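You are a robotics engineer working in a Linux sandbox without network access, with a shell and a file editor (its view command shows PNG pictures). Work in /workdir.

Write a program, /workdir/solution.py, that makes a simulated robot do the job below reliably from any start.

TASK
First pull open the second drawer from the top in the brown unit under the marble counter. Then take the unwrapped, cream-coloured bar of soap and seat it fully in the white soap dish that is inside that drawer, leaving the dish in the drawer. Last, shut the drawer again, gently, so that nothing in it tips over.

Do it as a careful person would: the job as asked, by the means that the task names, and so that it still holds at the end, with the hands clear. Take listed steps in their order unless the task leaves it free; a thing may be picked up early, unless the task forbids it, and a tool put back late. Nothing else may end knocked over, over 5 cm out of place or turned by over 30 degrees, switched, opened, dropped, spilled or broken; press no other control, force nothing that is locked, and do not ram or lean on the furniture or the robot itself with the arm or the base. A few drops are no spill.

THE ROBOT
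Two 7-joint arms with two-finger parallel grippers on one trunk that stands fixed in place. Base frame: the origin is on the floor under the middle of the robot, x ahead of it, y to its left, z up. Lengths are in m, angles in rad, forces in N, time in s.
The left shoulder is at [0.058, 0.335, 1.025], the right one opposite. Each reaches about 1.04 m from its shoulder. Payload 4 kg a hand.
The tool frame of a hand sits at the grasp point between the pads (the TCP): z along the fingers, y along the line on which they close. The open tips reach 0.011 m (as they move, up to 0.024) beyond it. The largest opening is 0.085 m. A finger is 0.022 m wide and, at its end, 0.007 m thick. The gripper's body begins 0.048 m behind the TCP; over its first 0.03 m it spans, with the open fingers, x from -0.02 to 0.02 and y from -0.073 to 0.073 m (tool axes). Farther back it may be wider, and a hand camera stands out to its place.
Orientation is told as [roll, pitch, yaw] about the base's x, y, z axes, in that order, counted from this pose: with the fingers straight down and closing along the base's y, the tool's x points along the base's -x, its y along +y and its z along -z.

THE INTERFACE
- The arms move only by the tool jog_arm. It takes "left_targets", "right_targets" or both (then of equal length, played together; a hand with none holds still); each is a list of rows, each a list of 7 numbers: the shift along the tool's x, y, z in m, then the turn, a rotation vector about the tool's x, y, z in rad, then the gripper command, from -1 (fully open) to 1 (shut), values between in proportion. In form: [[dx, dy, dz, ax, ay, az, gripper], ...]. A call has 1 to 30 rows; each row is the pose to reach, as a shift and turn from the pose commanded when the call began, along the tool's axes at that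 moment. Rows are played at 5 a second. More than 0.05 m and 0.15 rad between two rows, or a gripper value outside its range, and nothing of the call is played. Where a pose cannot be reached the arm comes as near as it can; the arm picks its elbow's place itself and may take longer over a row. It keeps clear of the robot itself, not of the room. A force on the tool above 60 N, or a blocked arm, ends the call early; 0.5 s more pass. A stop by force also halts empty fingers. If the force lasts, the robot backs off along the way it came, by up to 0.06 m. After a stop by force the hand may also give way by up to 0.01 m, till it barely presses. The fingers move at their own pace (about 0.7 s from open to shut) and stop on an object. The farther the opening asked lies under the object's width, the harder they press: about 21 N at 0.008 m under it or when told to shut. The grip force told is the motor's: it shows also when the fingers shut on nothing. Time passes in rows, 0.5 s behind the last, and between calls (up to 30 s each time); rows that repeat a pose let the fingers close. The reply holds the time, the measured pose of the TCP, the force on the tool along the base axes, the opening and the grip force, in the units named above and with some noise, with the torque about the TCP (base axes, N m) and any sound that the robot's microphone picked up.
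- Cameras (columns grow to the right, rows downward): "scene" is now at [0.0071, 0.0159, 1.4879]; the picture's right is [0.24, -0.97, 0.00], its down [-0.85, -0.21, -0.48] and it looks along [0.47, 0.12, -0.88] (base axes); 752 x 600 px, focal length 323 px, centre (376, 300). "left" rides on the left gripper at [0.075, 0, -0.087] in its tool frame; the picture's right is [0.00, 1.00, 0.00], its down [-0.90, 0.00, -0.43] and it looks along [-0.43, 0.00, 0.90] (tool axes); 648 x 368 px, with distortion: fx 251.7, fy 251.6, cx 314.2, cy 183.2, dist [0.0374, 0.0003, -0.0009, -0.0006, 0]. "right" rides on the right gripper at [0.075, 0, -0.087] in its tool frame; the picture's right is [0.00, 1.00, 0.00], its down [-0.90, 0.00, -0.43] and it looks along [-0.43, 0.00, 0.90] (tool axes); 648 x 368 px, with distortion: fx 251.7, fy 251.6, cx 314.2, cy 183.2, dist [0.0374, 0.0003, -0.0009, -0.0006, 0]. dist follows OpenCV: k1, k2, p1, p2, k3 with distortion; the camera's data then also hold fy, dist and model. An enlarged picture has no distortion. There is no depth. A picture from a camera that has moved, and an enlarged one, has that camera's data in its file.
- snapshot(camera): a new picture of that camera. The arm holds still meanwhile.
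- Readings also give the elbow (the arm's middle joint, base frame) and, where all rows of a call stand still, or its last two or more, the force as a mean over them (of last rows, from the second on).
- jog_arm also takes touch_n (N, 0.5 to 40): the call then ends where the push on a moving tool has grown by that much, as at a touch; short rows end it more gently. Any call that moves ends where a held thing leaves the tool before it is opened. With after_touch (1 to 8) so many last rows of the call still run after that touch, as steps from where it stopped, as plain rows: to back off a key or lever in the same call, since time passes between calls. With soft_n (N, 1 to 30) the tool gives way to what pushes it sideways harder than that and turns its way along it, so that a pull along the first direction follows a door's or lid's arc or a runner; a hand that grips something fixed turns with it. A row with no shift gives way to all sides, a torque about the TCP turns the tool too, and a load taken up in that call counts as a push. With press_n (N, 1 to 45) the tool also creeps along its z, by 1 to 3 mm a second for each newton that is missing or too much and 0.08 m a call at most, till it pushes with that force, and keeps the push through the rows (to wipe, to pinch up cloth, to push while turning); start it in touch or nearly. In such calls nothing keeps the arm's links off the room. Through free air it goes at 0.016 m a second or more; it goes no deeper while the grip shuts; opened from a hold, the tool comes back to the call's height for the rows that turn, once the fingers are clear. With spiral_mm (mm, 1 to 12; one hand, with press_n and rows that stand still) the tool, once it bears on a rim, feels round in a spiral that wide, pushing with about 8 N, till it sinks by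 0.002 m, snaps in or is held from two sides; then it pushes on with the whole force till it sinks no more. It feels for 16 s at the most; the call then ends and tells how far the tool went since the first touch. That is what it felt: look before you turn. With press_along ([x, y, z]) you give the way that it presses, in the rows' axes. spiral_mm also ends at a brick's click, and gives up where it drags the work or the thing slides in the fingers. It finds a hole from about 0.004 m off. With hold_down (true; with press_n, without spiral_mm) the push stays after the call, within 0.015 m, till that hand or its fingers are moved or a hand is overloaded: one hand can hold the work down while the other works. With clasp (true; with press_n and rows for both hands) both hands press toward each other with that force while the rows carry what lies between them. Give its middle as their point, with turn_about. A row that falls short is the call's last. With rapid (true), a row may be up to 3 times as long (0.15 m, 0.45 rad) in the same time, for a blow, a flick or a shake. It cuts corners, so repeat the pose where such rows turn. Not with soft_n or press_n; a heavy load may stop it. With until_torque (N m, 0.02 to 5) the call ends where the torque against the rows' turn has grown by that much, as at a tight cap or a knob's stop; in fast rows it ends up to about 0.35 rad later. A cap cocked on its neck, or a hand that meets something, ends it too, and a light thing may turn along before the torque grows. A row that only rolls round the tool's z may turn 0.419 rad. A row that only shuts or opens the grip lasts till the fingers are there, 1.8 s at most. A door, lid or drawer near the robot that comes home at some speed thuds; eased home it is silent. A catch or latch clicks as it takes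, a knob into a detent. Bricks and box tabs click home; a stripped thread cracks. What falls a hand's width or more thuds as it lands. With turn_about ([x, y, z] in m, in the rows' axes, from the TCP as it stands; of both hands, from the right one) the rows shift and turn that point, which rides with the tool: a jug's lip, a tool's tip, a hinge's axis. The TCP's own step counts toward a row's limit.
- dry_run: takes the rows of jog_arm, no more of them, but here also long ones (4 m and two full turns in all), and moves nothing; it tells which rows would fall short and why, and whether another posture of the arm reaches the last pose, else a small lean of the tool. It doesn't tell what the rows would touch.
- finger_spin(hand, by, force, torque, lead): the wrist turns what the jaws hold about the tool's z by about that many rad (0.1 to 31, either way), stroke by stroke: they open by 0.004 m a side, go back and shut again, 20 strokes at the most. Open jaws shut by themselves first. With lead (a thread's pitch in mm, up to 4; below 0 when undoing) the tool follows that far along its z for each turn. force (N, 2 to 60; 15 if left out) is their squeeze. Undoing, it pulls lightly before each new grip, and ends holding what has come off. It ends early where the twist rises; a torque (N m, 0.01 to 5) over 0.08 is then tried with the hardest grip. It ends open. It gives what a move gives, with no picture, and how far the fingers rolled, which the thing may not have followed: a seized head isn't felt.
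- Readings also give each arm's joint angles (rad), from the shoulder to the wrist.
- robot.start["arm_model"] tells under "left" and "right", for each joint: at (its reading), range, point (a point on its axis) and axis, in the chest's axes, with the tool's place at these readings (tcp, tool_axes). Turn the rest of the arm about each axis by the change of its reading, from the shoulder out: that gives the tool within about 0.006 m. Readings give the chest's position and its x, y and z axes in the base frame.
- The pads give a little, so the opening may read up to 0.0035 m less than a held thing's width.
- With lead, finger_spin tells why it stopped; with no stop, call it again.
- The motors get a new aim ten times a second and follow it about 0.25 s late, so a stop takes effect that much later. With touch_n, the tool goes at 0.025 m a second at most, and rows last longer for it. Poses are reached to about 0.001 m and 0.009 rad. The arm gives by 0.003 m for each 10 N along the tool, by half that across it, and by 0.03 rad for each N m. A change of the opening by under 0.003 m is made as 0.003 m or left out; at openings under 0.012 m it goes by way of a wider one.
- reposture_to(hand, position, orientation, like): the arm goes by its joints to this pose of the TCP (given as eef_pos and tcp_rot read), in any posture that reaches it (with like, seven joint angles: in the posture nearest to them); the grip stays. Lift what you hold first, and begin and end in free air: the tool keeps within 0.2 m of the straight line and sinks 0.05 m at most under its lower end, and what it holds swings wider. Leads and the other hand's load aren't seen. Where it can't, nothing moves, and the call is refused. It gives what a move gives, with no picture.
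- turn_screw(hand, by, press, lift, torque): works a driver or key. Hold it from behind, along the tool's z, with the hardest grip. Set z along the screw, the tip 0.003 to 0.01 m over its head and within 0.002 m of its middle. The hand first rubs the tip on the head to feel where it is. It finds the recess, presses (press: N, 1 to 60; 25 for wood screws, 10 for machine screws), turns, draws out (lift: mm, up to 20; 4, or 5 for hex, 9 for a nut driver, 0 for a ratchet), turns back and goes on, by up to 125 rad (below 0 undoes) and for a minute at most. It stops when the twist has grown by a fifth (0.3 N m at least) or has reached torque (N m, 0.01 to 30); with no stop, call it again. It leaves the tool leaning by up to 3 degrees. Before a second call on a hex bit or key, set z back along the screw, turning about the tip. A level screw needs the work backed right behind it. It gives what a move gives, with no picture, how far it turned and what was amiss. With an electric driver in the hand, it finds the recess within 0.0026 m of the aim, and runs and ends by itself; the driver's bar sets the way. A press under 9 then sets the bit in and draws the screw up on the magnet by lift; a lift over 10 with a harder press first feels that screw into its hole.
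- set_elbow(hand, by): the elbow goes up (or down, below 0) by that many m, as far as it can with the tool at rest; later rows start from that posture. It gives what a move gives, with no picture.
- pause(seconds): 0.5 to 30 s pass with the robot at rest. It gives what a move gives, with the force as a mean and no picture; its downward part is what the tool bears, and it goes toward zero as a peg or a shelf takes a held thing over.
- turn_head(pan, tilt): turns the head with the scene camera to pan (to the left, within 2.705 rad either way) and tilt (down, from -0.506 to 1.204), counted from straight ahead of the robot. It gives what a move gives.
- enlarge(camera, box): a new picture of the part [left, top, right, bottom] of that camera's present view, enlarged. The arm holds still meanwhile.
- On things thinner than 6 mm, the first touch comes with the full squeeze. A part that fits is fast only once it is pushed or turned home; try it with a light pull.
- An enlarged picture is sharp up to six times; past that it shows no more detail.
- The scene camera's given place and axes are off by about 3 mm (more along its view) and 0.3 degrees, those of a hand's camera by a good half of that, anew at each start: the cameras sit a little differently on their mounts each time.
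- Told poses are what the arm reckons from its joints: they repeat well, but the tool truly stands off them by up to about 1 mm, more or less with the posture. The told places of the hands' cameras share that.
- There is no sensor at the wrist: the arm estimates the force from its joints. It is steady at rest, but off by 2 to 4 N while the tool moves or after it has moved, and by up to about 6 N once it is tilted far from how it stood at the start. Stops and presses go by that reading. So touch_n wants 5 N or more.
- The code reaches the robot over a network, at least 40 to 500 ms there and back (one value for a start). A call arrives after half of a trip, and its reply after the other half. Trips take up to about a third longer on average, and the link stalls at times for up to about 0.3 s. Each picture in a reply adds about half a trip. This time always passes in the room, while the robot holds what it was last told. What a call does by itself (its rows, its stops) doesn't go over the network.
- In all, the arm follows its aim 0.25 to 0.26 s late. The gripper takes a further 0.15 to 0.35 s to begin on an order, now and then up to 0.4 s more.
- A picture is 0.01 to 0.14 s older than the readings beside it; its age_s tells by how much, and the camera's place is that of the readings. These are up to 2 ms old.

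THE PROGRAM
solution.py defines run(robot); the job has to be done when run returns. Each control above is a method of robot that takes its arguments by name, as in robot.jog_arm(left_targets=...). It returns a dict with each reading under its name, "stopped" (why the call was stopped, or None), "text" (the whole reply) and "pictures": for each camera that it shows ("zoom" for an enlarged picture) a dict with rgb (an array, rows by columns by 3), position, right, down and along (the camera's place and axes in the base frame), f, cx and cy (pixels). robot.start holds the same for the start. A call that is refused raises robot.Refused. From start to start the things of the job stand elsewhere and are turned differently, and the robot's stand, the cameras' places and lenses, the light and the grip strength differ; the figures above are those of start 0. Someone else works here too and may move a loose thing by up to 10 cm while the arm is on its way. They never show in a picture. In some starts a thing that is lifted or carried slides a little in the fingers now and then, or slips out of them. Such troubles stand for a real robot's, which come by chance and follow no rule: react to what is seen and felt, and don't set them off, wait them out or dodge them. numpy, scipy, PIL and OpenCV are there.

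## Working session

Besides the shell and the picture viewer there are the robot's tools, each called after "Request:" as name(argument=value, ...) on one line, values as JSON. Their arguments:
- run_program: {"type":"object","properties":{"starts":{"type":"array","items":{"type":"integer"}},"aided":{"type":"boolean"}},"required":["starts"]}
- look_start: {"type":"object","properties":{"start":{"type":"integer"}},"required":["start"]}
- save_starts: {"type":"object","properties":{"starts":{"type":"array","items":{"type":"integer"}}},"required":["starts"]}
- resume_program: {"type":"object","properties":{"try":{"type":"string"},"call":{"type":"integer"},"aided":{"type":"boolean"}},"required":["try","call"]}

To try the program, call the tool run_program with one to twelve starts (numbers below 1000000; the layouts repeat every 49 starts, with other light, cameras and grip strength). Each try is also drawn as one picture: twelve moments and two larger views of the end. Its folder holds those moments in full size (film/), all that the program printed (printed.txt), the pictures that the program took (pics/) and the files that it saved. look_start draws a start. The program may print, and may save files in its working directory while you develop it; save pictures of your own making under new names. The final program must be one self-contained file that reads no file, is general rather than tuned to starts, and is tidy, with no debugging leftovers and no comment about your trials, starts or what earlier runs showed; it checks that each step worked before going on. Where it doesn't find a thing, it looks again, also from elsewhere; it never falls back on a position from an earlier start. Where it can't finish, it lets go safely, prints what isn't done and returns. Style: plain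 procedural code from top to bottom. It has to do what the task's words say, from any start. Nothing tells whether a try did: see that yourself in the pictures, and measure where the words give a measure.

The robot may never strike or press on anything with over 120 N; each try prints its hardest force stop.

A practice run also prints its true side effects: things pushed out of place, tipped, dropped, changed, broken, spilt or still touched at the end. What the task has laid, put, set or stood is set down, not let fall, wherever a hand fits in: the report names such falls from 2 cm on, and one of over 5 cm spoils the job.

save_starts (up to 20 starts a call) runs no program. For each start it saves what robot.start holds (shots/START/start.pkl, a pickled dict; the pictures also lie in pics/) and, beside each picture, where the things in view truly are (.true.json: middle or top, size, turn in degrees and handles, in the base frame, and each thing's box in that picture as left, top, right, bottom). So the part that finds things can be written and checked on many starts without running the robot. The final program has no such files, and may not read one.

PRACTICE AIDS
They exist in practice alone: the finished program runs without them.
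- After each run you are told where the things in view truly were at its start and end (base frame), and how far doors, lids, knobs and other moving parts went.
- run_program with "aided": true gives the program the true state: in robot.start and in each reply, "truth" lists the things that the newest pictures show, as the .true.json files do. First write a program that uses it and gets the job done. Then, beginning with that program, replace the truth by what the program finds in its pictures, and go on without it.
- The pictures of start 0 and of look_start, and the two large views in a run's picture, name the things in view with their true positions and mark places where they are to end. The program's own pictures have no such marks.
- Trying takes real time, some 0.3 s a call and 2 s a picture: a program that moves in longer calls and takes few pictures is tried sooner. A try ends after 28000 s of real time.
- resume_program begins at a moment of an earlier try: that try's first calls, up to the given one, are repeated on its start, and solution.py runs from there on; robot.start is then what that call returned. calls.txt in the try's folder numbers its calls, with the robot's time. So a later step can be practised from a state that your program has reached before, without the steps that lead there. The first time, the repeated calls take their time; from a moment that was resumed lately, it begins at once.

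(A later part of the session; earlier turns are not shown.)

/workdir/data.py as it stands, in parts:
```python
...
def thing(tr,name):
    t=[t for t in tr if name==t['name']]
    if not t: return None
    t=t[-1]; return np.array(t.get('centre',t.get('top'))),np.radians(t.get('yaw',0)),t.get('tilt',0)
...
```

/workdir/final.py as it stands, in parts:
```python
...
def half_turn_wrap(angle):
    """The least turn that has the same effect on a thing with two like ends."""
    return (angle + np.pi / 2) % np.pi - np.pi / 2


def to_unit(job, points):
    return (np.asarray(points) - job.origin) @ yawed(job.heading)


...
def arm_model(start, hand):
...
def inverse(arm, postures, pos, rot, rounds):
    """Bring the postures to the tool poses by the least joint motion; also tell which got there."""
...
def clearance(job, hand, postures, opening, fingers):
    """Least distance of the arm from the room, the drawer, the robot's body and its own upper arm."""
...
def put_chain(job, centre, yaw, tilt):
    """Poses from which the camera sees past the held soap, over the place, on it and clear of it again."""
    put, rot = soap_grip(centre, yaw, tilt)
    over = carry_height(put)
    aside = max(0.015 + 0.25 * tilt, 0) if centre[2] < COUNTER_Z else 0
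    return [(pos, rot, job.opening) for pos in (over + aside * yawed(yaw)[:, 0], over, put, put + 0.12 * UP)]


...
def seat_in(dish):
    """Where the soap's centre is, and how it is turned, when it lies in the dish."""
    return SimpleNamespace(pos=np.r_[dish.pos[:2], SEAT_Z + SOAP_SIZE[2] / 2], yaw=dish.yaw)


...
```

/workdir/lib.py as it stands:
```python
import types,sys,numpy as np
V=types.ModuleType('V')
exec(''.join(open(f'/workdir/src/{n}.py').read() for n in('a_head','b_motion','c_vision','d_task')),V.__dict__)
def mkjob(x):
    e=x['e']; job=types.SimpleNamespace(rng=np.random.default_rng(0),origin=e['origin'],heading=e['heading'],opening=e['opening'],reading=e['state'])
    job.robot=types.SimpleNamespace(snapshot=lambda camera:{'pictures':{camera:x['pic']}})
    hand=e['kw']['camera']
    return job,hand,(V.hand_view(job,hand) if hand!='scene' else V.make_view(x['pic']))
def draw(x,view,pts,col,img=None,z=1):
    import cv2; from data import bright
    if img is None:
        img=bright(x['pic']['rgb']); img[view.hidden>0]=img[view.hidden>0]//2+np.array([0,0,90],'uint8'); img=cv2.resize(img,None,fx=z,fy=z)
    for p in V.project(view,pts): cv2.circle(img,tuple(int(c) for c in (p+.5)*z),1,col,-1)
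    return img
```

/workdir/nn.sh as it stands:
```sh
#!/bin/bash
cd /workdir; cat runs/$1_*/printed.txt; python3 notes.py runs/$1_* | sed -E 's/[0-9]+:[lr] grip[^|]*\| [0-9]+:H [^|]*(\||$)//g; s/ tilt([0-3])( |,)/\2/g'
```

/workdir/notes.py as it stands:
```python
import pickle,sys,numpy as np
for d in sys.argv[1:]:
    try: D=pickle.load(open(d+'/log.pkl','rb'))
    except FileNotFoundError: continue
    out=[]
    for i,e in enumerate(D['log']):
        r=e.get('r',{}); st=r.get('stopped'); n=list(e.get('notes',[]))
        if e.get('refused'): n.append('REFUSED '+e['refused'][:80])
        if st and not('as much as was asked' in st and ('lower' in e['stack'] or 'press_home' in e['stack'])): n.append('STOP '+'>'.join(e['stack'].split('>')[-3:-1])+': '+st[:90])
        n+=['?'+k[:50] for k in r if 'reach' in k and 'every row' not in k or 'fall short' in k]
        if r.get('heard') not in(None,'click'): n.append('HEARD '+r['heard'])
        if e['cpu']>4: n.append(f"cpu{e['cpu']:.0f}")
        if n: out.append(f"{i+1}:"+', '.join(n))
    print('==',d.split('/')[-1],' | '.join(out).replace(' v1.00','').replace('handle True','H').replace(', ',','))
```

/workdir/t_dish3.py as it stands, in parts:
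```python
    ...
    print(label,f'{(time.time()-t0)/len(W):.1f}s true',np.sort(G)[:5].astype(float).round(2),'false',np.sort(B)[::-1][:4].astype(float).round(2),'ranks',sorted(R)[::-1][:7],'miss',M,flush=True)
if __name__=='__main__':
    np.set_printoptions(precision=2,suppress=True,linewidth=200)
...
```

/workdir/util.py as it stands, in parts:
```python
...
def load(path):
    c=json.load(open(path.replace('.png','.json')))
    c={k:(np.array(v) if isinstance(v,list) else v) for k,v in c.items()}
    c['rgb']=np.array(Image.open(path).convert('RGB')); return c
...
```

Request:
run_program(starts=[24,25,27,28,29,30,31,32,33,34,35], aided=true)

```text
start 24: the program ran to its end; ended at 287 s after 169 calls; force stops 0; side effects: soap bar was dropped, not set down; picture: runs/019_start24/film.png
truly, at the start (base frame, m): second vanity drawer middle [0.998, -0.233, 0.538], slid to 0.0 (shut 0.0, open 0.575); bar of soap middle [0.817, -0.176, 0.763], turned 179.0 degrees
truly, at the end (base frame, m): second vanity drawer middle [0.653, -0.233, 0.538], slid to 0.3449 (shut 0.0, open 0.575); bar of soap middle [0.582, -0.249, 0.566], turned -156.0 degrees; soap dish top [0.568, -0.222, 0.54], turned 24.0 degrees; lid middle [0.518, -0.063, 0.578], turned -90.0 degrees; body butter jar middle [0.518, -0.063, 0.555], turned -90.0 degrees; lid middle [0.688, -0.173, 0.578], turned -90.0 degrees; soap dish middle [0.568, -0.222, 0.542], turned 24.0 degrees; clay mask jar middle [0.688, -0.173, 0.555], turned -90.0 degrees; medicine box middle [0.608, -0.413, 0.561], turned -85.0 degrees; medicine box middle [0.653, -0.413, 0.561], turned -93.0 degrees
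truly, parts that move: second vanity drawer slides from 0 (shut) to 575 (open) mm: 0 at the start, 0 to 344.9 on the way, 344.9 at the end; top vanity drawer slides from 0 (shut) to 575 (open) mm: 0 at the start, 0 to 0 on the way, 0 at the end; third vanity drawer slides from 0 (shut) to 575 (open) mm: 0 at the start, 0 to 0 on the way, 0 at the end; bottom vanity drawer slides from 0 (shut) to 575 (open) mm: 0 at the start, 0 to 0 on the way, 0 at the end
Stopped: the soap was not found. Not done: seat the soap in the dish, shut the drawer.

start 25: the program ran to its end; ended at 340 s after 168 calls; force stops 0; side effects: none; picture: runs/019_start25/film.png
truly, at the start (base frame, m): second vanity drawer middle [0.947, -0.483, 0.538], slid to 0.0 (shut 0.0, open 0.575); bar of soap middle [0.788, -0.291, 0.763], turned 141.0 degrees
truly, at the end (base frame, m): second vanity drawer middle [0.604, -0.483, 0.538], slid to 0.3432 (shut 0.0, open 0.575); bar of soap middle [0.5, -0.523, 0.545], turned 6.0 degrees; soap dish top [0.45, -0.438, 0.54], turned 67.0 degrees; medicine box middle [0.56, -0.663, 0.561], turned -85.0 degrees; medicine box middle [0.605, -0.663, 0.561], turned -93.0 degrees; lint roller middle [0.69, -0.613, 0.556], turned -88.0 degrees; lid middle [0.64, -0.423, 0.578], turned -90.0 degrees; soap dish middle [0.45, -0.438, 0.542], turned 67.0 degrees; clay mask jar middle [0.64, -0.423, 0.555], turned -90.0 degrees; lid middle [0.47, -0.312, 0.578], turned -90.0 degrees; body butter jar middle [0.47, -0.312, 0.555], turned -90.0 degrees
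truly, parts that move: second vanity drawer slides from 0 (shut) to 575 (open) mm: 0 at the start, 0 to 343.2 on the way, 343.2 at the end; top vanity drawer slides from 0 (shut) to 575 (open) mm: 0 at the start, 0 to 0 on the way, 0 at the end; third vanity drawer slides from 0 (shut) to 575 (open) mm: 0 at the start, 0 to 0 on the way, 0 at the end; bottom vanity drawer slides from 0 (shut) to 575 (open) mm: 0 at the start, 0 to 0 on the way, 0 at the end
Stopped: the soap could not be seated in the dish. Not done: seat the soap in the dish, shut the drawer.

start 27: the program ran to its end; ended at 67 s after 36 calls; force stops 0; side effects: none; picture: runs/019_start27/film.png
truly, at the start (base frame, m): second vanity drawer middle [0.941, 0.329, 0.538], slid to 0.0 (shut 0.0, open 0.575); bar of soap middle [0.781, 0.191, 0.763], turned -45.0 degrees
truly, at the end (base frame, m): second vanity drawer middle [0.698, 0.086, 0.538], slid to 0.3428 (shut 0.0, open 0.575); bar of soap middle [0.781, 0.191, 0.763], turned -45.0 degrees; soap dish top [0.69, -0.11, 0.54], turned 41.0 degrees; soap dish middle [0.69, -0.11, 0.542], turned 41.0 degrees; lid middle [0.483, 0.111, 0.578], turned -45.0 degrees; body butter jar middle [0.483, 0.111, 0.555], turned -45.0 degrees; medicine box middle [0.794, -0.072, 0.561], turned -40.0 degrees; lid middle [0.681, 0.154, 0.578], turned -45.0 degrees; medicine box middle [0.826, -0.041, 0.561], turned -48.0 degrees; clay mask jar middle [0.681, 0.154, 0.555], turned -45.0 degrees
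truly, parts that move: second vanity drawer slides from 0 (shut) to 575 (open) mm: 0 at the start, 0 to 342.8 on the way, 342.8 at the end; top vanity drawer slides from 0 (shut) to 575 (open) mm: 0 at the start, 0 to 0 on the way, 0 at the end; third vanity drawer slides from 0 (shut) to 575 (open) mm: 0 at the start, 0 to 0 on the way, 0 at the end; bottom vanity drawer slides from 0 (shut) to 575 (open) mm: 0 at the start, 0 to 0 on the way, 0 at the end
Stopped: the soap could not be seated in the dish. Not done: seat the soap in the dish, shut the drawer.

start 28: the program ran to its end; ended at 271 s after 118 calls; force stops 0; side effects: none; picture: runs/019_start28/film.png
truly, at the start (base frame, m): second vanity drawer middle [0.799, 0.4, 0.538], slid to 0.0 (shut 0.0, open 0.575); bar of soap middle [0.546, 0.479, 0.763], turned 111.0 degrees
truly, at the end (base frame, m): second vanity drawer middle [0.799, 0.4, 0.538], slid to 0.0 (shut 0.0, open 0.575); bar of soap middle [0.781, 0.187, 0.555], turned 44.0 degrees; soap dish middle [0.781, 0.186, 0.542], turned -135.0 degrees; lid middle [0.584, 0.424, 0.578], turned -45.0 degrees; body butter jar middle [0.584, 0.424, 0.555], turned -45.0 degrees; top vanity drawer middle [0.799, 0.4, 0.653], slid to 0.0 (shut 0.0, open 0.575); medicine box middle [0.895, 0.241, 0.561], turned -40.0 degrees; lid middle [0.782, 0.467, 0.578], turned -45.0 degrees; medicine box middle [0.927, 0.273, 0.561], turned -48.0 degrees; third vanity drawer middle [0.799, 0.4, 0.423], slid to 0.0 (shut 0.0, open 0.575); clay mask jar middle [0.782, 0.467, 0.555], turned -45.0 degrees
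truly, parts that move: second vanity drawer slides from 0 (shut) to 575 (open) mm: 0 at the start, 0 to 346.9 on the way, 0 at the end; top vanity drawer slides from 0 (shut) to 575 (open) mm: 0 at the start, 0 to 0 on the way, 0 at the end; third vanity drawer slides from 0 (shut) to 575 (open) mm: 0 at the start, 0 to 0 on the way, 0 at the end; bottom vanity drawer slides from 0 (shut) to 575 (open) mm: 0 at the start, 0 to 0 on the way, 0 at the end; socket switch turns from -7 (shut) to 7 (open) degrees: -7 at the start, -7 to -7 on the way, -7 at the end

start 29: the program ran to its end; ended at 319 s after 174 calls; force stops 0; side effects: none; picture: runs/019_start29/film.png
truly, at the start (base frame, m): second vanity drawer middle [0.976, 0.294, 0.538], slid to 0.0 (shut 0.0, open 0.575); bar of soap middle [0.735, 0.181, 0.763], turned 88.0 degrees
truly, at the end (base frame, m): second vanity drawer middle [0.976, 0.294, 0.538], slid to 0.0 (shut 0.0, open 0.575); bar of soap middle [0.856, 0.271, 0.555], turned 70.0 degrees; soap dish middle [0.855, 0.265, 0.542], turned 71.0 degrees; lid middle [0.761, 0.319, 0.578], turned -45.0 degrees; body butter jar middle [0.761, 0.319, 0.555], turned -45.0 degrees; top vanity drawer middle [0.976, 0.294, 0.653], slid to 0.0 (shut 0.0, open 0.575); medicine box middle [1.072, 0.135, 0.561], turned -40.0 degrees; lid middle [0.959, 0.361, 0.578], turned -45.0 degrees; medicine box middle [1.104, 0.167, 0.561], turned -48.0 degrees; clay mask jar middle [0.959, 0.361, 0.555], turned -45.0 degrees; third vanity drawer middle [0.976, 0.294, 0.423], slid to 0.0 (shut 0.0, open 0.575)
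truly, parts that move: second vanity drawer slides from 0 (shut) to 575 (open) mm: 0 at the start, 0 to 346.3 on the way, 0 at the end; top vanity drawer slides from 0 (shut) to 575 (open) mm: 0 at the start, 0 to 0 on the way, 0 at the end; third vanity drawer slides from 0 (shut) to 575 (open) mm: 0 at the start, 0 to 0 on the way, 0 at the end; bottom vanity drawer slides from 0 (shut) to 575 (open) mm: 0 at the start, 0 to 0 on the way, 0 at the end

start 30: the program ran to its end; ended at 360 s after 87 calls; force stops 0; side effects: none; picture: runs/019_start30/film.png
truly, at the start (base frame, m): second vanity drawer middle [0.799, 0.329, 0.538], slid to 0.0 (shut 0.0, open 0.575); bar of soap middle [0.542, 0.336, 0.763], turned 21.0 degrees
truly, at the end (base frame, m): second vanity drawer middle [0.56, 0.089, 0.538], slid to 0.3392 (shut 0.0, open 0.575); bar of soap middle [0.403, 0.02, 0.545], turned 49.0 degrees; soap dish top [0.545, -0.095, 0.54], turned -132.0 degrees; medicine box middle [0.655, -0.07, 0.561], turned -40.0 degrees; soap dish middle [0.545, -0.095, 0.542], turned -132.0 degrees; medicine box middle [0.687, -0.038, 0.561], turned -48.0 degrees; lid middle [0.542, 0.156, 0.578], turned -45.0 degrees; lint roller middle [0.712, 0.057, 0.556], turned -43.0 degrees
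truly, parts that move: second vanity drawer slides from 0 (shut) to 575 (open) mm: 0 at the start, 0 to 339.2 on the way, 339.2 at the end; top vanity drawer slides from 0 (shut) to 575 (open) mm: 0 at the start, 0 to 0 on the way, 0 at the end; third vanity drawer slides from 0 (shut) to 575 (open) mm: 0 at the start, 0 to 0 on the way, 0 at the end; bottom vanity drawer slides from 0 (shut) to 575 (open) mm: 0 at the start, 0 to 0 on the way, 0 at the end
Stopped: the soap could not be seated in the dish. Not done: seat the soap in the dish, shut the drawer.

start 31: the program ran to its end; ended at 207 s after 97 calls; force stops 0; side effects: none; picture: runs/019_start31/film.png
truly, at the start (base frame, m): second vanity drawer middle [0.799, 0.4, 0.538], slid to 0.0 (shut 0.0, open 0.575); bar of soap middle [0.655, 0.207, 0.763], turned -160.0 degrees
truly, at the end (base frame, m): second vanity drawer middle [0.799, 0.4, 0.538], slid to 0.0 (shut 0.0, open 0.575); bar of soap middle [0.811, 0.152, 0.555], turned -176.0 degrees; soap dish middle [0.813, 0.147, 0.542], turned -1.0 degrees; lid middle [0.584, 0.424, 0.578], turned -45.0 degrees; body butter jar middle [0.584, 0.424, 0.555], turned -45.0 degrees; top vanity drawer middle [0.799, 0.4, 0.653], slid to 0.0 (shut 0.0, open 0.575); medicine box middle [0.895, 0.241, 0.561], turned -40.0 degrees; lid middle [0.782, 0.467, 0.578], turned -45.0 degrees; medicine box middle [0.927, 0.273, 0.561], turned -48.0 degrees; third vanity drawer middle [0.799, 0.4, 0.423], slid to 0.0 (shut 0.0, open 0.575); clay mask jar middle [0.782, 0.467, 0.555], turned -45.0 degrees
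truly, parts that move: second vanity drawer slides from 0 (shut) to 575 (open) mm: 0 at the start, 0 to 342.7 on the way, 0 at the end; top vanity drawer slides from 0 (shut) to 575 (open) mm: 0 at the start, 0 to 0 on the way, 0 at the end; third vanity drawer slides from 0 (shut) to 575 (open) mm: 0 at the start, 0 to 0 on the way, 0 at the end; bottom vanity drawer slides from 0 (shut) to 575 (open) mm: 0 at the start, 0 to 0 on the way, 0 at the end; socket switch turns from -7 (shut) to 7 (open) degrees: -7 at the start, -7 to -7 on the way, -7 at the end

start 32: the program ran to its end; ended at 157 s after 77 calls; force stops 0; side effects: none; picture: runs/019_start32/film.png
truly, at the start (base frame, m): second vanity drawer middle [0.87, 0.328, 0.538], slid to 0.0 (shut 0.0, open 0.575); bar of soap middle [0.556, 0.394, 0.763], turned -132.0 degrees
truly, at the end (base frame, m): second vanity drawer middle [0.87, 0.328, 0.538], slid to 0.0 (shut 0.0, open 0.575); bar of soap middle [0.883, 0.115, 0.555], turned -37.0 degrees; lid middle [0.655, 0.354, 0.578], turned -45.0 degrees; soap dish middle [0.881, 0.111, 0.542], turned 144.0 degrees; body butter jar middle [0.655, 0.354, 0.555], turned -45.0 degrees; top vanity drawer middle [0.87, 0.328, 0.653], slid to 0.0 (shut 0.0, open 0.575); medicine box middle [0.966, 0.17, 0.561], turned -40.0 degrees; lid middle [0.853, 0.396, 0.578], turned -45.0 degrees; clay mask jar middle [0.853, 0.396, 0.555], turned -45.0 degrees; third vanity drawer middle [0.87, 0.328, 0.423], slid to 0.0 (shut 0.0, open 0.575); medicine box middle [0.998, 0.202, 0.561], turned -48.0 degrees
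truly, parts that move: second vanity drawer slides from 0 (shut) to 575 (open) mm: 0 at the start, 0 to 344.3 on the way, 0 at the end; top vanity drawer slides from 0 (shut) to 575 (open) mm: 0 at the start, 0 to 0 on the way, 0 at the end; third vanity drawer slides from 0 (shut) to 575 (open) mm: 0 at the start, 0 to 0 on the way, 0 at the end; bottom vanity drawer slides from 0 (shut) to 575 (open) mm: 0 at the start, 0 to 0 on the way, 0 at the end

start 33: the program ran to its end; ended at 96 s after 44 calls; force stops 0; side effects: none; picture: runs/019_start33/film.png
truly, at the start (base frame, m): second vanity drawer middle [0.976, 0.223, 0.538], slid to 0.0 (shut 0.0, open 0.575); bar of soap middle [0.72, 0.286, 0.763], turned 20.0 degrees
truly, at the end (base frame, m): second vanity drawer middle [0.734, -0.02, 0.538], slid to 0.343 (shut 0.0, open 0.575); bar of soap middle [0.72, 0.286, 0.763], turned 20.0 degrees; soap dish top [0.657, -0.162, 0.54], turned -87.0 degrees; soap dish middle [0.657, -0.162, 0.542], turned -87.0 degrees; lid middle [0.518, 0.005, 0.578], turned -45.0 degrees; body butter jar middle [0.518, 0.005, 0.555], turned -45.0 degrees; medicine box middle [0.829, -0.179, 0.561], turned -40.0 degrees; medicine box middle [0.861, -0.147, 0.561], turned -48.0 degrees; lid middle [0.716, 0.048, 0.578], turned -45.0 degrees; clay mask jar middle [0.716, 0.048, 0.555], turned -45.0 degrees
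truly, parts that move: second vanity drawer slides from 0 (shut) to 575 (open) mm: 0 at the start, 0 to 343 on the way, 343 at the end; top vanity drawer slides from 0 (shut) to 575 (open) mm: 0 at the start, 0 to 0 on the way, 0 at the end; third vanity drawer slides from 0 (shut) to 575 (open) mm: 0 at the start, 0 to 0 on the way, 0 at the end; bottom vanity drawer slides from 0 (shut) to 575 (open) mm: 0 at the start, 0 to 0 on the way, 0 at the end
Stopped: the soap could not be seated in the dish. Not done: seat the soap in the dish, shut the drawer.

start 34: the program ran to its end; ended at 121 s after 54 calls; force stops 0; side effects: none; picture: runs/019_start34/film.png
truly, at the start (base frame, m): second vanity drawer middle [0.941, 0.258, 0.538], slid to 0.0 (shut 0.0, open 0.575); bar of soap middle [0.633, 0.259, 0.763], turned 96.0 degrees
truly, at the end (base frame, m): second vanity drawer middle [0.941, 0.258, 0.538], slid to 0.0 (shut 0.0, open 0.575); bar of soap middle [0.865, 0.209, 0.555], turned 36.0 degrees; soap dish middle [0.864, 0.208, 0.542], turned -144.0 degrees; lid middle [0.725, 0.283, 0.578], turned -45.0 degrees; body butter jar middle [0.725, 0.283, 0.555], turned -45.0 degrees; top vanity drawer middle [0.941, 0.258, 0.653], slid to 0.0 (shut 0.0, open 0.575); medicine box middle [1.037, 0.099, 0.561], turned -40.0 degrees; lid middle [0.923, 0.326, 0.578], turned -45.0 degrees; medicine box middle [1.068, 0.131, 0.561], turned -48.0 degrees; third vanity drawer middle [0.941, 0.258, 0.423], slid to 0.0 (shut 0.0, open 0.575); clay mask jar middle [0.923, 0.326, 0.555], turned -45.0 degrees
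truly, parts that move: second vanity drawer slides from 0 (shut) to 575 (open) mm: 0 at the start, 0 to 345.7 on the way, 0 at the end; top vanity drawer slides from 0 (shut) to 575 (open) mm: 0 at the start, 0 to 0 on the way, 0 at the end; third vanity drawer slides from 0 (shut) to 575 (open) mm: 0 at the start, 0 to 0 on the way, 0 at the end; bottom vanity drawer slides from 0 (shut) to 575 (open) mm: 0 at the start, 0 to 0 on the way, 0 at the end

start 35: the program ran to its end; ended at 313 s after 174 calls; force stops 0; side effects: none; picture: runs/019_start35/film.png
truly, at the start (base frame, m): second vanity drawer middle [0.87, 0.399, 0.538], slid to 0.0 (shut 0.0, open 0.575); bar of soap middle [0.503, 0.476, 0.763], turned -125.0 degrees
truly, at the end (base frame, m): second vanity drawer middle [0.87, 0.399, 0.538], slid to 0.0 (shut 0.0, open 0.575); bar of soap middle [0.754, 0.39, 0.555], turned -134.0 degrees; lid middle [0.655, 0.424, 0.578], turned -45.0 degrees; body butter jar middle [0.655, 0.424, 0.555], turned -45.0 degrees; soap dish middle [0.752, 0.391, 0.542], turned -133.0 degrees; top vanity drawer middle [0.87, 0.399, 0.653], slid to 0.0 (shut 0.0, open 0.575); blue cloth middle [1.056, 0.372, 0.749], its own corners [[1.054, 0.165, 0.749], [1.255, 0.362, 0.749], [1.06, 0.568, 0.749], [0.859, 0.371, 0.749]], 100% lying open; medicine box middle [0.966, 0.24, 0.561], turned -40.0 degrees; lid middle [0.853, 0.467, 0.578], turned -45.0 degrees; third vanity drawer middle [0.87, 0.399, 0.423], slid to 0.0 (shut 0.0, open 0.575); clay mask jar middle [0.853, 0.467, 0.555], turned -45.0 degrees; medicine box middle [0.998, 0.272, 0.561], turned -48.0 degrees
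truly, parts that move: second vanity drawer slides from 0 (shut) to 575 (open) mm: 0 at the start, 0 to 343.3 on the way, 0 at the end; top vanity drawer slides from 0 (shut) to 575 (open) mm: 0 at the start, 0 to 0 on the way, 0 at the end; third vanity drawer slides from 0 (shut) to 575 (open) mm: 0 at the start, 0 to 0 on the way, 0 at the end; bottom vanity drawer slides from 0 (shut) to 575 (open) mm: 0 at the start, 0 to 0 on the way, 0 at the end
```

```bash
cd /workdir && ./nn.sh 019 | cut -c1-1700
```

```text
Stopped: the soap was not found. Not done: seat the soap in the dish, shut the drawer.
Stopped: the soap could not be seated in the dish. Not done: seat the soap in the dish, shut the drawer.
Stopped: the soap could not be seated in the dish. Not done: seat the soap in the dish, shut the drawer.
Stopped: the soap could not be seated in the dish. Not done: seat the soap in the dish, shut the drawer.
Stopped: the soap could not be seated in the dish. Not done: seat the soap in the dish, shut the drawer.
== 019_start24    39:dish none (in view) | 41:dish s0.62 v0.90 e[1,1] -1d | 42:soap none (in view) | 44:soap s0.76 e[4,2] -2d L0.58 | 51:r tilt-10 | 52:soap s0.81 e[-3,0] -0d L0.35 | 54:soap s0.73 e[0,0] 2d L0.28 | 57:load [0,0,9] true [0,-1,10] | 61:load [1,0,9] true [-1,0,10],FAULT drop:0:0 | 63:HEARD thud | 64:dish s0.61 e[-2,0] 0d | 69:dish none (in view) | 71:dish s0.52 e[0,1] 1d | 72:soap none (in view) | 73:soap none (in view) | 75:soap none (in view) | 76:soap none (in view) | 78:soap none (in view) | 79:soap none (in view),NO BEGIN of 0,NO BEGIN of 0 | 81:r look | 82:soap none (in view) | 86:l look | 87:soap s0.89 e[-4,-3] 0d L0.25 | 91:r | 92:dish s0.59 v0.99 e[-1,0] 1d,soap none (in view),seated False | 93:soap none (in view) | 95:dish none (in view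) | 98:dish s0.54 e[0,1] 1d | 99:soap none (in view) | 100:soap none (in view) | 103:soap none (in view) | 104:soap none (in view) | 106:soap none (in view) | 107:soap none (in view),NO BEGIN of 0,NO BEGIN of 0 | 110:r look | 111:soap none (in view) | 113:r look | 114:soap s0.87 e[-5,-2] -2d L0.19 | 117:r | 118:dish s0.60 e[0,3] 1d,soap none (in view),seated False | 119:soap s0.48 e[0,-1] 1d L0.14 | 121:soap none (in view) | 123:dish s0.58 v0.91 e[0,1] 1d | 124:soap none (in view) | 125:soap s0.76 v0.84 e[3,-2] -4d L0.25 | 127:r tilt10 | 128:dish s0.60 v0.90 e[1,3] 1d,soap none (in view),seated False | 129:soap none (in view) | 131:dish s0.58 v0.94 e[0,1] 1d | 132:soap none (in view) | 133:soap none (in view) | 135:soap none (in view) | 136:soap none (in view) | 137:soap none (in view) | 138:soap none (in view),NO BEGIN of 0,NO BEGIN of 0 | 141:r look | 142:soap none (in view) | 144:l look | 145:soap s0.89 e[-1,-1] -
== 019_start25   27:dish s0.70 e[3,0] 0d | 28:soap s0.87 e[-3,-4] 1d L0.62 | 32:r tilt-10 | 33:soap s0.70 e[2,0] -1d L0.42 | 35:soap s0.66 e[2,0] -1d L0.35 | 38:load [-1,0,9] true [-2,0,10] | 42:load [1,0,9] true [-1,0,10],FAULT drop:0.02:0.07 | 44:HEARD thud | 45:dish s0.61 e[0,2] -1d | 50:dish s0.64 e[3,-1] 0d | 51:soap none (in view) | 52:soap none (in view) | 54:soap none (in view) | 56:soap none (in view) | 58:soap none (in view) | 59:soap s0.62 e[72,99] 58d L0.19 | 62:r tilt-10 | 63:dish s0.54 e[0,1] -0d,soap s0.75 e[85,-89] -31d L0.14,seated False | 64:soap s0.75 e[85,-89] -31d L0.14 | 66:dish s0.63 v0.89 e[4,-1] 2d | 67:soap none (in view) | 68:soap s0.68 v0.83 e[76,96] 57d L0.21 | 70:r | 71:dish s0.55 e[1,0] 1d,soap none (in view),seated False | 72:soap s0.51 e[72,99] 56d L0.14 | 74:soap none (in view) | 76:dish s0.65 v0.84 e[4,-2] 0d | 77:soap none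 (in view) | 78:soap none (in view) | 80:soap none (in view) | 82:soap none (in view) | 83:soap none (in view) | 84:soap none (in view),NO BEGIN of 0,NO BEGIN of 0 | 87:r look | 88:soap s0.87 e[0,1] -2d L0.25,NO BEGIN of 0 | 89:dish s0.65 e[3,-1] -0d,cpu19 | 90:soap none (in view) | 91:soap s0.64 e[79,95] 62d L0.19 | 94:r | 95:dish s0.56 e[1,1] 1d,soap s0.56 e[67,105] 53d L0.16,seated False | 96:soap s0.55 e[80,95] 61d L0.18 | 98:soap none (in view) | 100:dish s0.66 v0.87 e[5,-2] 1d | 101:soap none (in view) | 102:soap none (in view) | 104:soap none (in view) | 106:soap none (in view) | 107:soap none (in view) | 108:soap s0.63 e[75,97] 59d L0.20 | 110:r tilt10 | 111:dish s0.53 e[1,0] -0d,soap s0.55 e[55,106] 49d L0.14,seated False | 112:soap s0.59 e[49,91] 65d L0.14 | 114:dish s0.64 v0.88 e[4,-2] 1d | 115:soap none (in
== 019_start27  17:dish s0.66 e[-2,2] -0d | 18:soap s0.84 e[0,2] 2d L0.43,NO BEGIN of 0 | 19:dish s0.67 e[-2,2] -0d | 20:soap s0.84 e[0,2] 2d L0.43,NO BEGIN of 0 | 21:dish s0.66 e[-2,2] -0d | 22:soap s0.84 e[0,2] 2d L0.43,NO BEGIN of 0 | 23:dish s0.66 e[-2,2] -0d | 24:soap s0.84 e[0,2] 2d L0.43,NO BEGIN of 0 | 25:dish s0.66 e[-2,2] -0d | 26:soap s0.84 e[0,2] 2d L0.43,NO BEGIN of 0 | 27:dish s0.67 e[-2,2] -0d | 28:soap s0.84 e[0,2] 2d L0.43,NO BEGIN of 0 | 29:dish s0.67 e[-2,2] -0d | 30:soap s0.84 e[0,2] 2d L0.43,NO BEGIN of 0 | 31:dish s0.67 e[-2,2] -0d | 32:soap s0.84 e[0,2] 2d L0.43,NO BEGIN of 0 | 33:dish s0.67 e[-2,2] -0d | 34:soap s0.84 e[0,2] 2d L0.43,NO BEGIN of 0 | 35:dish s0.67 e[-2,2] -0d | 36:soap s0.84 e[1,2] 2d L0.42,NO BEGIN of 0
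== 019_start28   30:dish none (in view) | 34:dish s0.62 e[3,6] -1d | 35:soap none (in view) | 38:soap s0.90 v0.77 e[-7,0] -0d L0.40 | 43:l | 44:soap s0.81 e[0,0] -0d L0.33 | 46:soap s0.76 e[0,0] -0d L0.30 | 49:load [1,0,8] true [0,0,9] | 53:load [2,0,8] true [0,0,9],dish s0.74 v0.72 e[-2,-1] 1d | 56:load [1,0,8] true [0,0,9],FAULT lowdrop:0.0:0.035 | 59:hover s0.71 v0.42 e[0,0] -0d | 60:lower 29.1 | 65:dish s0.62 e[-3,-6] -1d | 66:soap none (in view) | 67:soap s0.80 e[-2,-6] 3d L0.38 | 70:l | 71:dish s0.52 e[6,1] 0d,soap s0.79 e[-2,2] -3d L0.33,seated False | 72:soap s0.78 e[1,-2] -5d L0.31 | 74:soap s0.68 e[0,4] -5d L0.21 | 77:load [-1,0,8] true [4,0,3] tilt16 | 81:load [1,0,8] true [3,0,4] tilt16,dish s0.68 v0.72 e[2,1] -1d | 84:load [2,0,8] true [3,0,3] tilt16,hover s0.71 v0.42 e[0,1] -1d | 86:lower -2.0 | 90:dish s0.61 e[6,1] -0d,soap s0.81 e[3,-1] 1d L0.29,seated True |  
== 019_start29  16:dish s0.73 e[-1,-3] -0d | 17:soap s0.92 e[-2,-2] -1d L0.31 | 19:l | 20:soap s0.84 e[-3,-1] -1d L0.34 | 22:soap s0.80 e[-2,-1] -1d L0.30 | 25:load [0,0,8] true [-1,0,8] tilt5 | 29:load [1,0,8] true [-2,1,10] tilt5,dish s0.73 v0.70 e[-1,-2] -0d | 32:load [0,0,8] true [-2,0,10] tilt6,FAULT lowdrop:0:0 | 35:hover s0.74 v0.43 e[0,-2] -0d | 36:lower 29.3 | 41:dish s0.71 e[-1,-5] 0d | 42:soap none (in view) | 43:soap s0.77 e[-2,-3] -5d L0.39 | 46:l | 47:dish s0.81 e[2,-1] -0d,soap s0.84 e[1,1] -2d L0.30,seated False | 48:soap s0.84 e[1,1] -2d L0.29 | 50:soap s0.82 e[1,-1] -0d L0.24 | 53:load [1,0,8] true [-2,-2,9] | 57:load [3,0,8] true [-1,-3,11],dish none (in view) | 60:load [2,0,8] true [-1,-2,11],hover s0.43 v0.36 e[-7,-4] 1d | 63:load [3,0,8] true [-1,-2,11],dish none (in view) | 66:load [2,0,8] true [-1,-2,11],hover s0.52 v0.37 e[-7,-2] -3d | 68:lower 1.7 | 72:dish s0.81 e[2,-1] -0d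,soap s0.85 e[2,-2] 2d L0.32,seated False | 73:dish s0.70 v0.89 e[-1,-5] 0d | 74:soap none (in view) | 75:soap s0.81 v0.86 e[-2,-3] 5d L0.33 | 78:l | 79:dish s0.72 e[-1,-3] -0d,soap s0.84 e[-3,-1] -1d L0.35,seated False | 80:soap s0.84 e[-2,-1] -0d L0.36 | 82:soap s0.81 e[-1,-3] -3d L0.27 | 85:load [1,0,8] true [-1,3,9] | 89:load [1,0,8] true [-1,2,10] tilt5,dish none (in view) | 92:load [2,0,8] true [-1,2,10] tilt5,hover s0.53 v0.37 e[7,-3] -1d | 94:lower 1.3 | 98:dish s0.79 e[-1,-3] 1d,soap s0.82 e[-1,-3] -0d L0.32,seated False | 99:dish s0.71 v0.90 e[0,-5] 1d | 100:soap none (in view) | 101:soap s0.81 v0.89 e[-1,-5] -2d L0.36 | 108:r | 109:dish s0.83 e[1,0] 1d,soap s0.84 e[2,2] -0d L0.39,seated False | 110:soap s0.83 e[2,2] -1d L0.40 | 112:soap s0.79 e[1,2] -0d L0.32 | 115:
== 019_start30   31:dish none (in view) | 34:dish s0.64 e[3,-6] 0d | 35:soap none (in view) | 38:soap s0.90 e[-1,1] -3d L0.56 | 43:l | 44:soap s0.85 e[-1,1] 0d L0.43 | 46:soap s0.79 e[-1,2] -1d L0.32 | 49:load [1,0,8] true [0,0,8] | 53:load [-1,0,8] true [0,0,8],FAULT drop:0.0:0.09 | 55:HEARD thud | 56:dish s0.72 v0.69 e[0,-2] -0d | 61:dish s0.68 e[1,-7] 0d | 62:soap none (in view) | 63:soap s0.85 e[-2,-1] -0d L0.23,NO BEGIN of 0 | 64:dish s0.68 e[1,-7] 1d,cpu30 | 65:soap none (in view) | 66:soap s0.77 e[-3,0] -8d L0.20,NO BEGIN of 0 | 67:dish s0.68 e[1,-7] 0d,cpu29 | 68:soap none (in view) | 69:soap s0.86 e[-2,-1] -1d L0.23,NO BEGIN of 0 | 70:dish s0.69 e[1,-7] 0d,cpu29 | 71:soap none (in view) | 72:soap s0.85 e[-2,-1] 1d L0.23,NO BEGIN of 0 | 73:dish s0.68 e[1,-7] 1d,cpu28 | 74:soap none (in view) | 75:soap s0.85 e[-2,-1] -0d L0.22,NO BEGIN of 0 | 76:dish s0.70 e[1,-7] 1d,cpu28 | 77:soap none (in view) | 78:soap s0.78 e[3,0] -6d L0.21,NO BEGIN of 0 | 79:dish s0.69 e[1,-7] 1d,cpu27 | 80:soap none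 (in view) | 81:soap s0.86 e[-3,-1] -0d L0.23,NO BEGIN of 0 | 82:dish s0.68 e[2,-7] 0d,cpu27 | 83:soap none (in view) | 84:soap s0.86 e[-2,-1] -0d L0.24,NO BEGIN of 0 | 85:dish s0.68 e[2,-7] 1d,cpu26 | 86:soap none (in view) | 87:soap s0.80 e[-3,-1] -4d L0.22,NO BEGIN of 0
== 019_start31   30:dish none (in view) | 32:dish s0.57 e[2,-4] 2d,FAULT dish:0.03:0.08:0.4 | 33:soap none (in view) | 35:soap s0.89 e[4,-2] 1d L0.67 | 39:l | 40:soap s0.76 e[2,-2] 2d L0.23 | 42:soap none (in view) | 44:dish s0.60 e[2,-3] 0d | 45:soap none (in view) | 46:soap none (in view) | 48:soap s0.86 e[4,-5] -1d L0.38 | 50:l | 51:soap s0.82 e[1,-2] 2d L0.33 | 53:soap s0.77 e[2,-2] 2d L0.26 | 56:load [-1,0,8] true [2,0,9] tilt9 | 60:load [-1,0,8] true [1,1,9] tilt9,dish s0.69 v0.72 e[0,-2] 0d | 63:load [-4,0,8] true [2,0,10] tilt9,hover s0.71 v0.44 e[2,-3] -2d | 65:lower -0.7 | 69:dish s0.65 e[1,-1] 2d,soap s0.82 e[3,-3] 1d L0.26,seated True |  
== 019_start32  18:dish s0.57 e[-1,0] -1d | 19:soap s0.89 e[-1,2] 0d L0.35 | 21:l tilt10 | 22:soap s0.86 e[1,1] 1d L0.35 | 24:soap s0.83 e[1,0] -2d L0.37 | 27:load [0,0,9] true [1,-1,10] | 29:FAULT back | 35:lower -0.8 | 39:dish s0.61 e[-1,0] 0d | 40:soap s0.85 e[-1,2] -2d L0.31 | 42:l tilt10 | 43:soap s0.85 e[2,1] 1d L0.37 | 45:soap s0.83 e[2,1] 2d L0.39 | 48:load [2,0,9] true [2,0,10] | 52:load [1,0,9] true [2,1,10],dish s0.58 v0.67 e[1,-3] -1d | 55:load [2,0,9] true [3,-1,10],hover s0.66 v0.33 e[1,-3] -1d | 57:lower 5.5 | 61:dish s0.63 e[0,-2] -0d,soap s0.82 e[1,0] 1d L0.21,seated True | 
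== 019_start33 4:FAULT unit:2 |  23:dish s0.65 e[0,-5] 1d | 26:soap s0.88 e[-3,-1] -0d L0.65,NO BEGIN of 0 | 27:dish s0.74 e[2,-2] 1d | 28:soap s0.88 e[-3,-1] -0d L0.66,NO BEGIN of 0 | 29:dish s0.75 e[2,-2] 1d | 30:soap s0.88 e[-4,-1] -0d L0.64,NO BEGIN of 0 | 31:dish s0.74 e[2,-2] 1d | 32:soap s0.88 e[-3,-1] -0d L0.66,NO BEGIN of 0 | 33:dish s0.74 e[2,-2] 1d | 34:soap s0.87 e[-3,-1] -0d L0.65,NO BEGIN of 0 | 35:dish s0.74 e[2,-2] 1d | 36:soap s0.88 e[-3,-1] -0d L0.66,NO BEGIN of 0 | 37:dish s0.75 e[2,-2] 1d | 38:soap s0.88 e[-3,-1] -0d L0.66,NO BEGIN of 0 | 39:dish s0.75 e[2,-2] 1d | 40:soap s0.88 e[-3,-1] 0d L0.65,NO BEGIN of 0 | 41:dish s0.74 e[2,-2] 1d | 42:soap s0.88 e[-3,-1] 0d L0.65,NO BEGIN of 0 | 43:dish s0.74 e[2,-2] 1d | 44:soap s0.88 e[-3,-1] -0d L0.66,NO BEGIN of 0
== 019_start34  16:dish s0.77 e[-2,3] -0d | 17:soap s0.88 e[0,-3] 0d L0.74 | 19:l | 20:soap s0.85 e[0,1] -2d L0.59 | 22:soap s0.87 e[0,1] 1d L0.61 | 25:load [1,0,8] true [0,0,9] | 29:load [2,0,8] true [1,0,9],dish s0.82 v0.69 e[-1,-1] 0d | 32:load [2,0,8] true [0,1,8],hover s0.82 v0.42 e[-1,0] -0d | 34:lower 0.5 | 38:dish s0.76 e[1,-1] 0d,soap s0.81 e[0,1] 1d L0.32,seated True | 
== 019_start35  17:dish s0.73 e[1,-11] 1d | 18:soap s0.89 e[2,-9] -1d L0.51 | 20:l | 21:soap s0.84 e[-1,2] 0d L0.40 | 23:soap s0.76 v0.88 e[1,1] -0d L0.29 | 25:dish s0.74 e[1,-11] 1d | 26:soap s0.90 e[2,-10] -1d L0.43 | 28:l | 29:soap s0.86 e[-1,1] 0d L0.40 | 31:soap s0.79 e[-1,1] -1d L0.32 | 34:load [1,0,8] true [1,0,9] | 38:load [3,0,8] true [1,0,11] tilt6,dish s0.77 v0.66 e[1,0] 2d | 41:load [3,0,8] true [1,0,12] tilt6,FAULT lowdrop:-0.03:0.02 | 44:hover s0.83 v0.41 e[1,1] 3d | 45:lower 33.0 | 50:dish s0.76 e[0,-11] -1d | 51:soap none (in view) | 52:soap s0.76 e[-4,-11] 15d L0.31 | 55:l | 56:dish s0.62 e[1,1] 1d,soap s0.70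 e[-6,-2] -1d L0.34,seated False | 57:soap s0.73 e[-1,-2] 4d L0.35 | 59:soap s0.58 e[-1,-5] -9d L0.22 | 61:dish s0.74 v0.69 e[1,-11] -1d | 62:soap none (in view) | 63:soap none (in view) | 65:soap none (in view) | 66:soap s0.76 e[-2,-12] 14d L0.33 | 69:l | 70:dish s0.57 e[-1,4] -3d,soap s0.80 e[1,4] -1d L0.32,seated False | 71:soap s0.80 e[1,4] -2d L0.30 | 73:soap s0.70 e[0,4] 4d L0.26 | 74:STOP pick_up>glide: stopped in row 8 (left hand): the force on the tool changed by as much as was asked; the c | 76:dish s0.70 v0.59 e[-1,-11] 1d | 77:soap none (in view) | 78:soap none (in view) | 80:soap none (in view) | 81:soap s0.72 e[-7,-14] 30d L0.25 | 83:l tilt-10 | 84:dish s0.58 e[-1,3] 1d,soap s0.80 e[0,5] -6d L0.28,seated False | 85:soap s0.80 e[1,5] -5d L0.29 | 87:dish s0.69 v0.86 e[0,-11] 0d | 88:soap none (in view) | 89:soap none (in view) | 92:soap none (in view) | 93:soap s0.72 e[-7,-13] 30d L0.25 | 96:l | 97:dish s0.67 e[0,2] 0d,soap s0.77 e[0,-1] 6d L0.37,seated False | 98:soap s0.77 e[0,-1] 5d L0.38 | 100:dish s0.73 v0.81 e[0,-12] -1d | 101:soap n
```

```bash
cd /workdir && cat > t_plan.py <<'E'
from lib import *; from data import *
import time
from types import SimpleNamespace as NS
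def job_at(run,i):
    D=pickle.load(open(run+'/log.pkl','rb')); e=D['log'][i-1]
    return NS(rng=np.random.default_rng(0),origin=e['origin'],heading=e['heading'],opening=e['opening'],reading=e['state'],setbacks=0,arms={h:V.arm_model(D['start'],h) for h in V.HANDS},gap={h:0.085 for h in V.HANDS}),e['r']['truth'],D
def why(job,hand,chain,seeds=300):
    arm=job.arms[hand]; out=[]
    for pos,rot,op in chain:
        st=np.linalg.norm(pos-0.309*rot[:,2]-arm.points[1])
        g=job.rng.uniform([-1.6,0,-1.8,0.4,-3,-2,-3],[1.6,1.9,1.8,2.3,3,2,3],(seeds,7))
        q,ok=V.inverse(arm,g,np.tile(pos,(seeds,1)),np.tile(rot,(seeds,1,1)),40)
        c=V.clearance(job,hand,q[ok],op,False) if ok.any() else [-9]
        out.append(f'{st:.2f}/{ok.sum()}/{max(c)*1000:.0f}')
    return ' '.join(out)
if __name__=='__main__':
  for run,i in(('runs/019_start27',17),('runs/019_start33',23),('runs/019_start30',61)):
    job,T,D=job_at(run,i); d=thing(T,'soap dish'); seat=V.seat_in(NS(pos=d[0],yaw=d[1]))
    print(run,'dish unit',V.to_unit(job,d[0]).round(3),round(np.degrees(V.half_turn_wrap(d[1]-job.heading))),'robot',V.to_unit(job,np.zeros(3)).round(2),round(np.degrees(job.heading)))
    if '30' in run: s=thing(T,'bar of soap'); seat=NS(pos=s[0],yaw=s[1]); print(V.to_unit(job,s[0]).round(3),round(np.degrees(V.half_turn_wrap(s[1]-job.heading))))
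    for hand in V.HANDS:
      for flip in(0,np.pi):
        for tilt in(0,-20,20):
            print(hand,round(flip),tilt,why(job,hand,V.put_chain(job,seat.pos,seat.yaw+flip,np.radians(tilt)),100))
E
python3 t_plan.py
```

```text
runs/019_start27 dish unit [-0.193 -0.136  0.542] -4 robot [-0.6   0.43  0.  ] 45
right 0 0 0.69/74/102 0.68/70/103 0.69/68/11 0.67/66/102
right 0 -20 0.57/77/106 0.57/80/106 0.59/88/-0 0.57/88/106
right 0 20 0.87/0/-9000 0.78/0/-9000 0.79/0/-9000 0.77/0/-9000
right 3 0 0.66/65/105 0.68/60/103 0.69/60/11 0.67/66/90
right 3 -20 0.78/0/-9000 0.78/0/-9000 0.79/0/-9000 0.77/0/-9000
right 3 20 0.48/88/113 0.57/67/106 0.59/82/7 0.57/76/106
left 0 0 0.78/0/-9000 0.78/0/-9000 0.79/0/-9000 0.77/0/-9000
left 0 -20 0.76/0/-9000 0.76/0/-9000 0.77/0/-9000 0.76/0/-9000
left 0 20 0.85/0/-9000 0.81/0/-9000 0.82/0/-9000 0.81/0/-9000
left 3 0 0.78/0/-9000 0.78/0/-9000 0.79/0/-9000 0.77/0/-9000
left 3 -20 0.81/0/-9000 0.81/0/-9000 0.82/0/-9000 0.81/0/-9000
left 3 20 0.75/0/-9000 0.76/0/-9000 0.77/0/-9000 0.76/0/-9000
runs/019_start33 dish unit [-0.204 -0.041  0.542] 48 robot [-0.55  0.54  0.  ] 45
right 0 0 0.63/76/137 0.63/82/136 0.64/83/11 0.62/81/116
right 0 -20 0.66/74/124 0.66/75/124 0.68/76/-0 0.66/72/94
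right 0 20 0.61/79/51 0.61/73/127 0.63/62/7 0.61/80/116
right 3 0 0.63/78/135 0.63/82/137 0.64/79/11 0.62/78/116
right 3 -20 0.61/70/127 0.61/77/127 0.63/73/-0 0.61/74/116
right 3 20 0.70/69/105 0.66/76/124 0.68/80/7 0.66/75/102
left 0 0 0.79/0/-9000 0.78/0/-9000 0.79/0/-9000 0.78/0/-9000
left 0 -20 0.71/78/101 0.71/78/101 0.73/85/-0 0.71/70/79
left 0 20 0.94/0/-9000 0.86/0/-9000 0.87/0/-9000 0.86/0/-9000
left 3 0 0.77/0/-9000 0.78/0/-9000 0.79/0/-9000 0.78/0/-9000
left 3 -20 0.86/0/-9000 0.86/0/-9000 0.87/0/-9000 0.86/0/-9000
left 3 20 0.66/81/125 0.71/81/101 0.73/74/7 0.71/77/79
runs/019_start30 dish unit [-0.187 -0.12   0.542] 3 robot [-0.5   0.33  0.  ] 45
[-0.205  0.061  0.545] 4
right 0 0 0.51/92/155 0.50/88/157 0.52/87/1 0.49/84/121
right 0 -20 0.39/89/136 0.39/87/136 0.42/87/-6 0.39/91/110
right 0 20 0.71/40/99 0.60/89/134 0.63/88/-3 0.60/92/100
right 3 0 0.48/76/160 0.50/64/157 0.52/68/1 0.49/81/99
right 3 -20 0.60/68/131 0.60/80/131 0.63/76/-10 0.60/70/66
right 3 20 0.29/0/-9000 0.39/67/169 0.42/68/-3 0.39/74/117
left 0 0 0.47/72/164 0.47/68/163 0.49/81/1 0.47/79/121
left 0 -20 0.49/85/136 0.49/71/136 0.51/74/-6 0.48/73/110
left 0 20 0.51/77/123 0.48/74/161 0.51/75/-3 0.48/76/100
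left 3 0 0.47/78/161 0.47/78/163 0.49/77/1 0.47/78/99
left 3 -20 0.48/71/131 0.48/72/131 0.51/77/-10 0.48/81/66
left 3 20 0.52/71/114 0.49/69/150 0.51/71/-3 0.48/66/117
```

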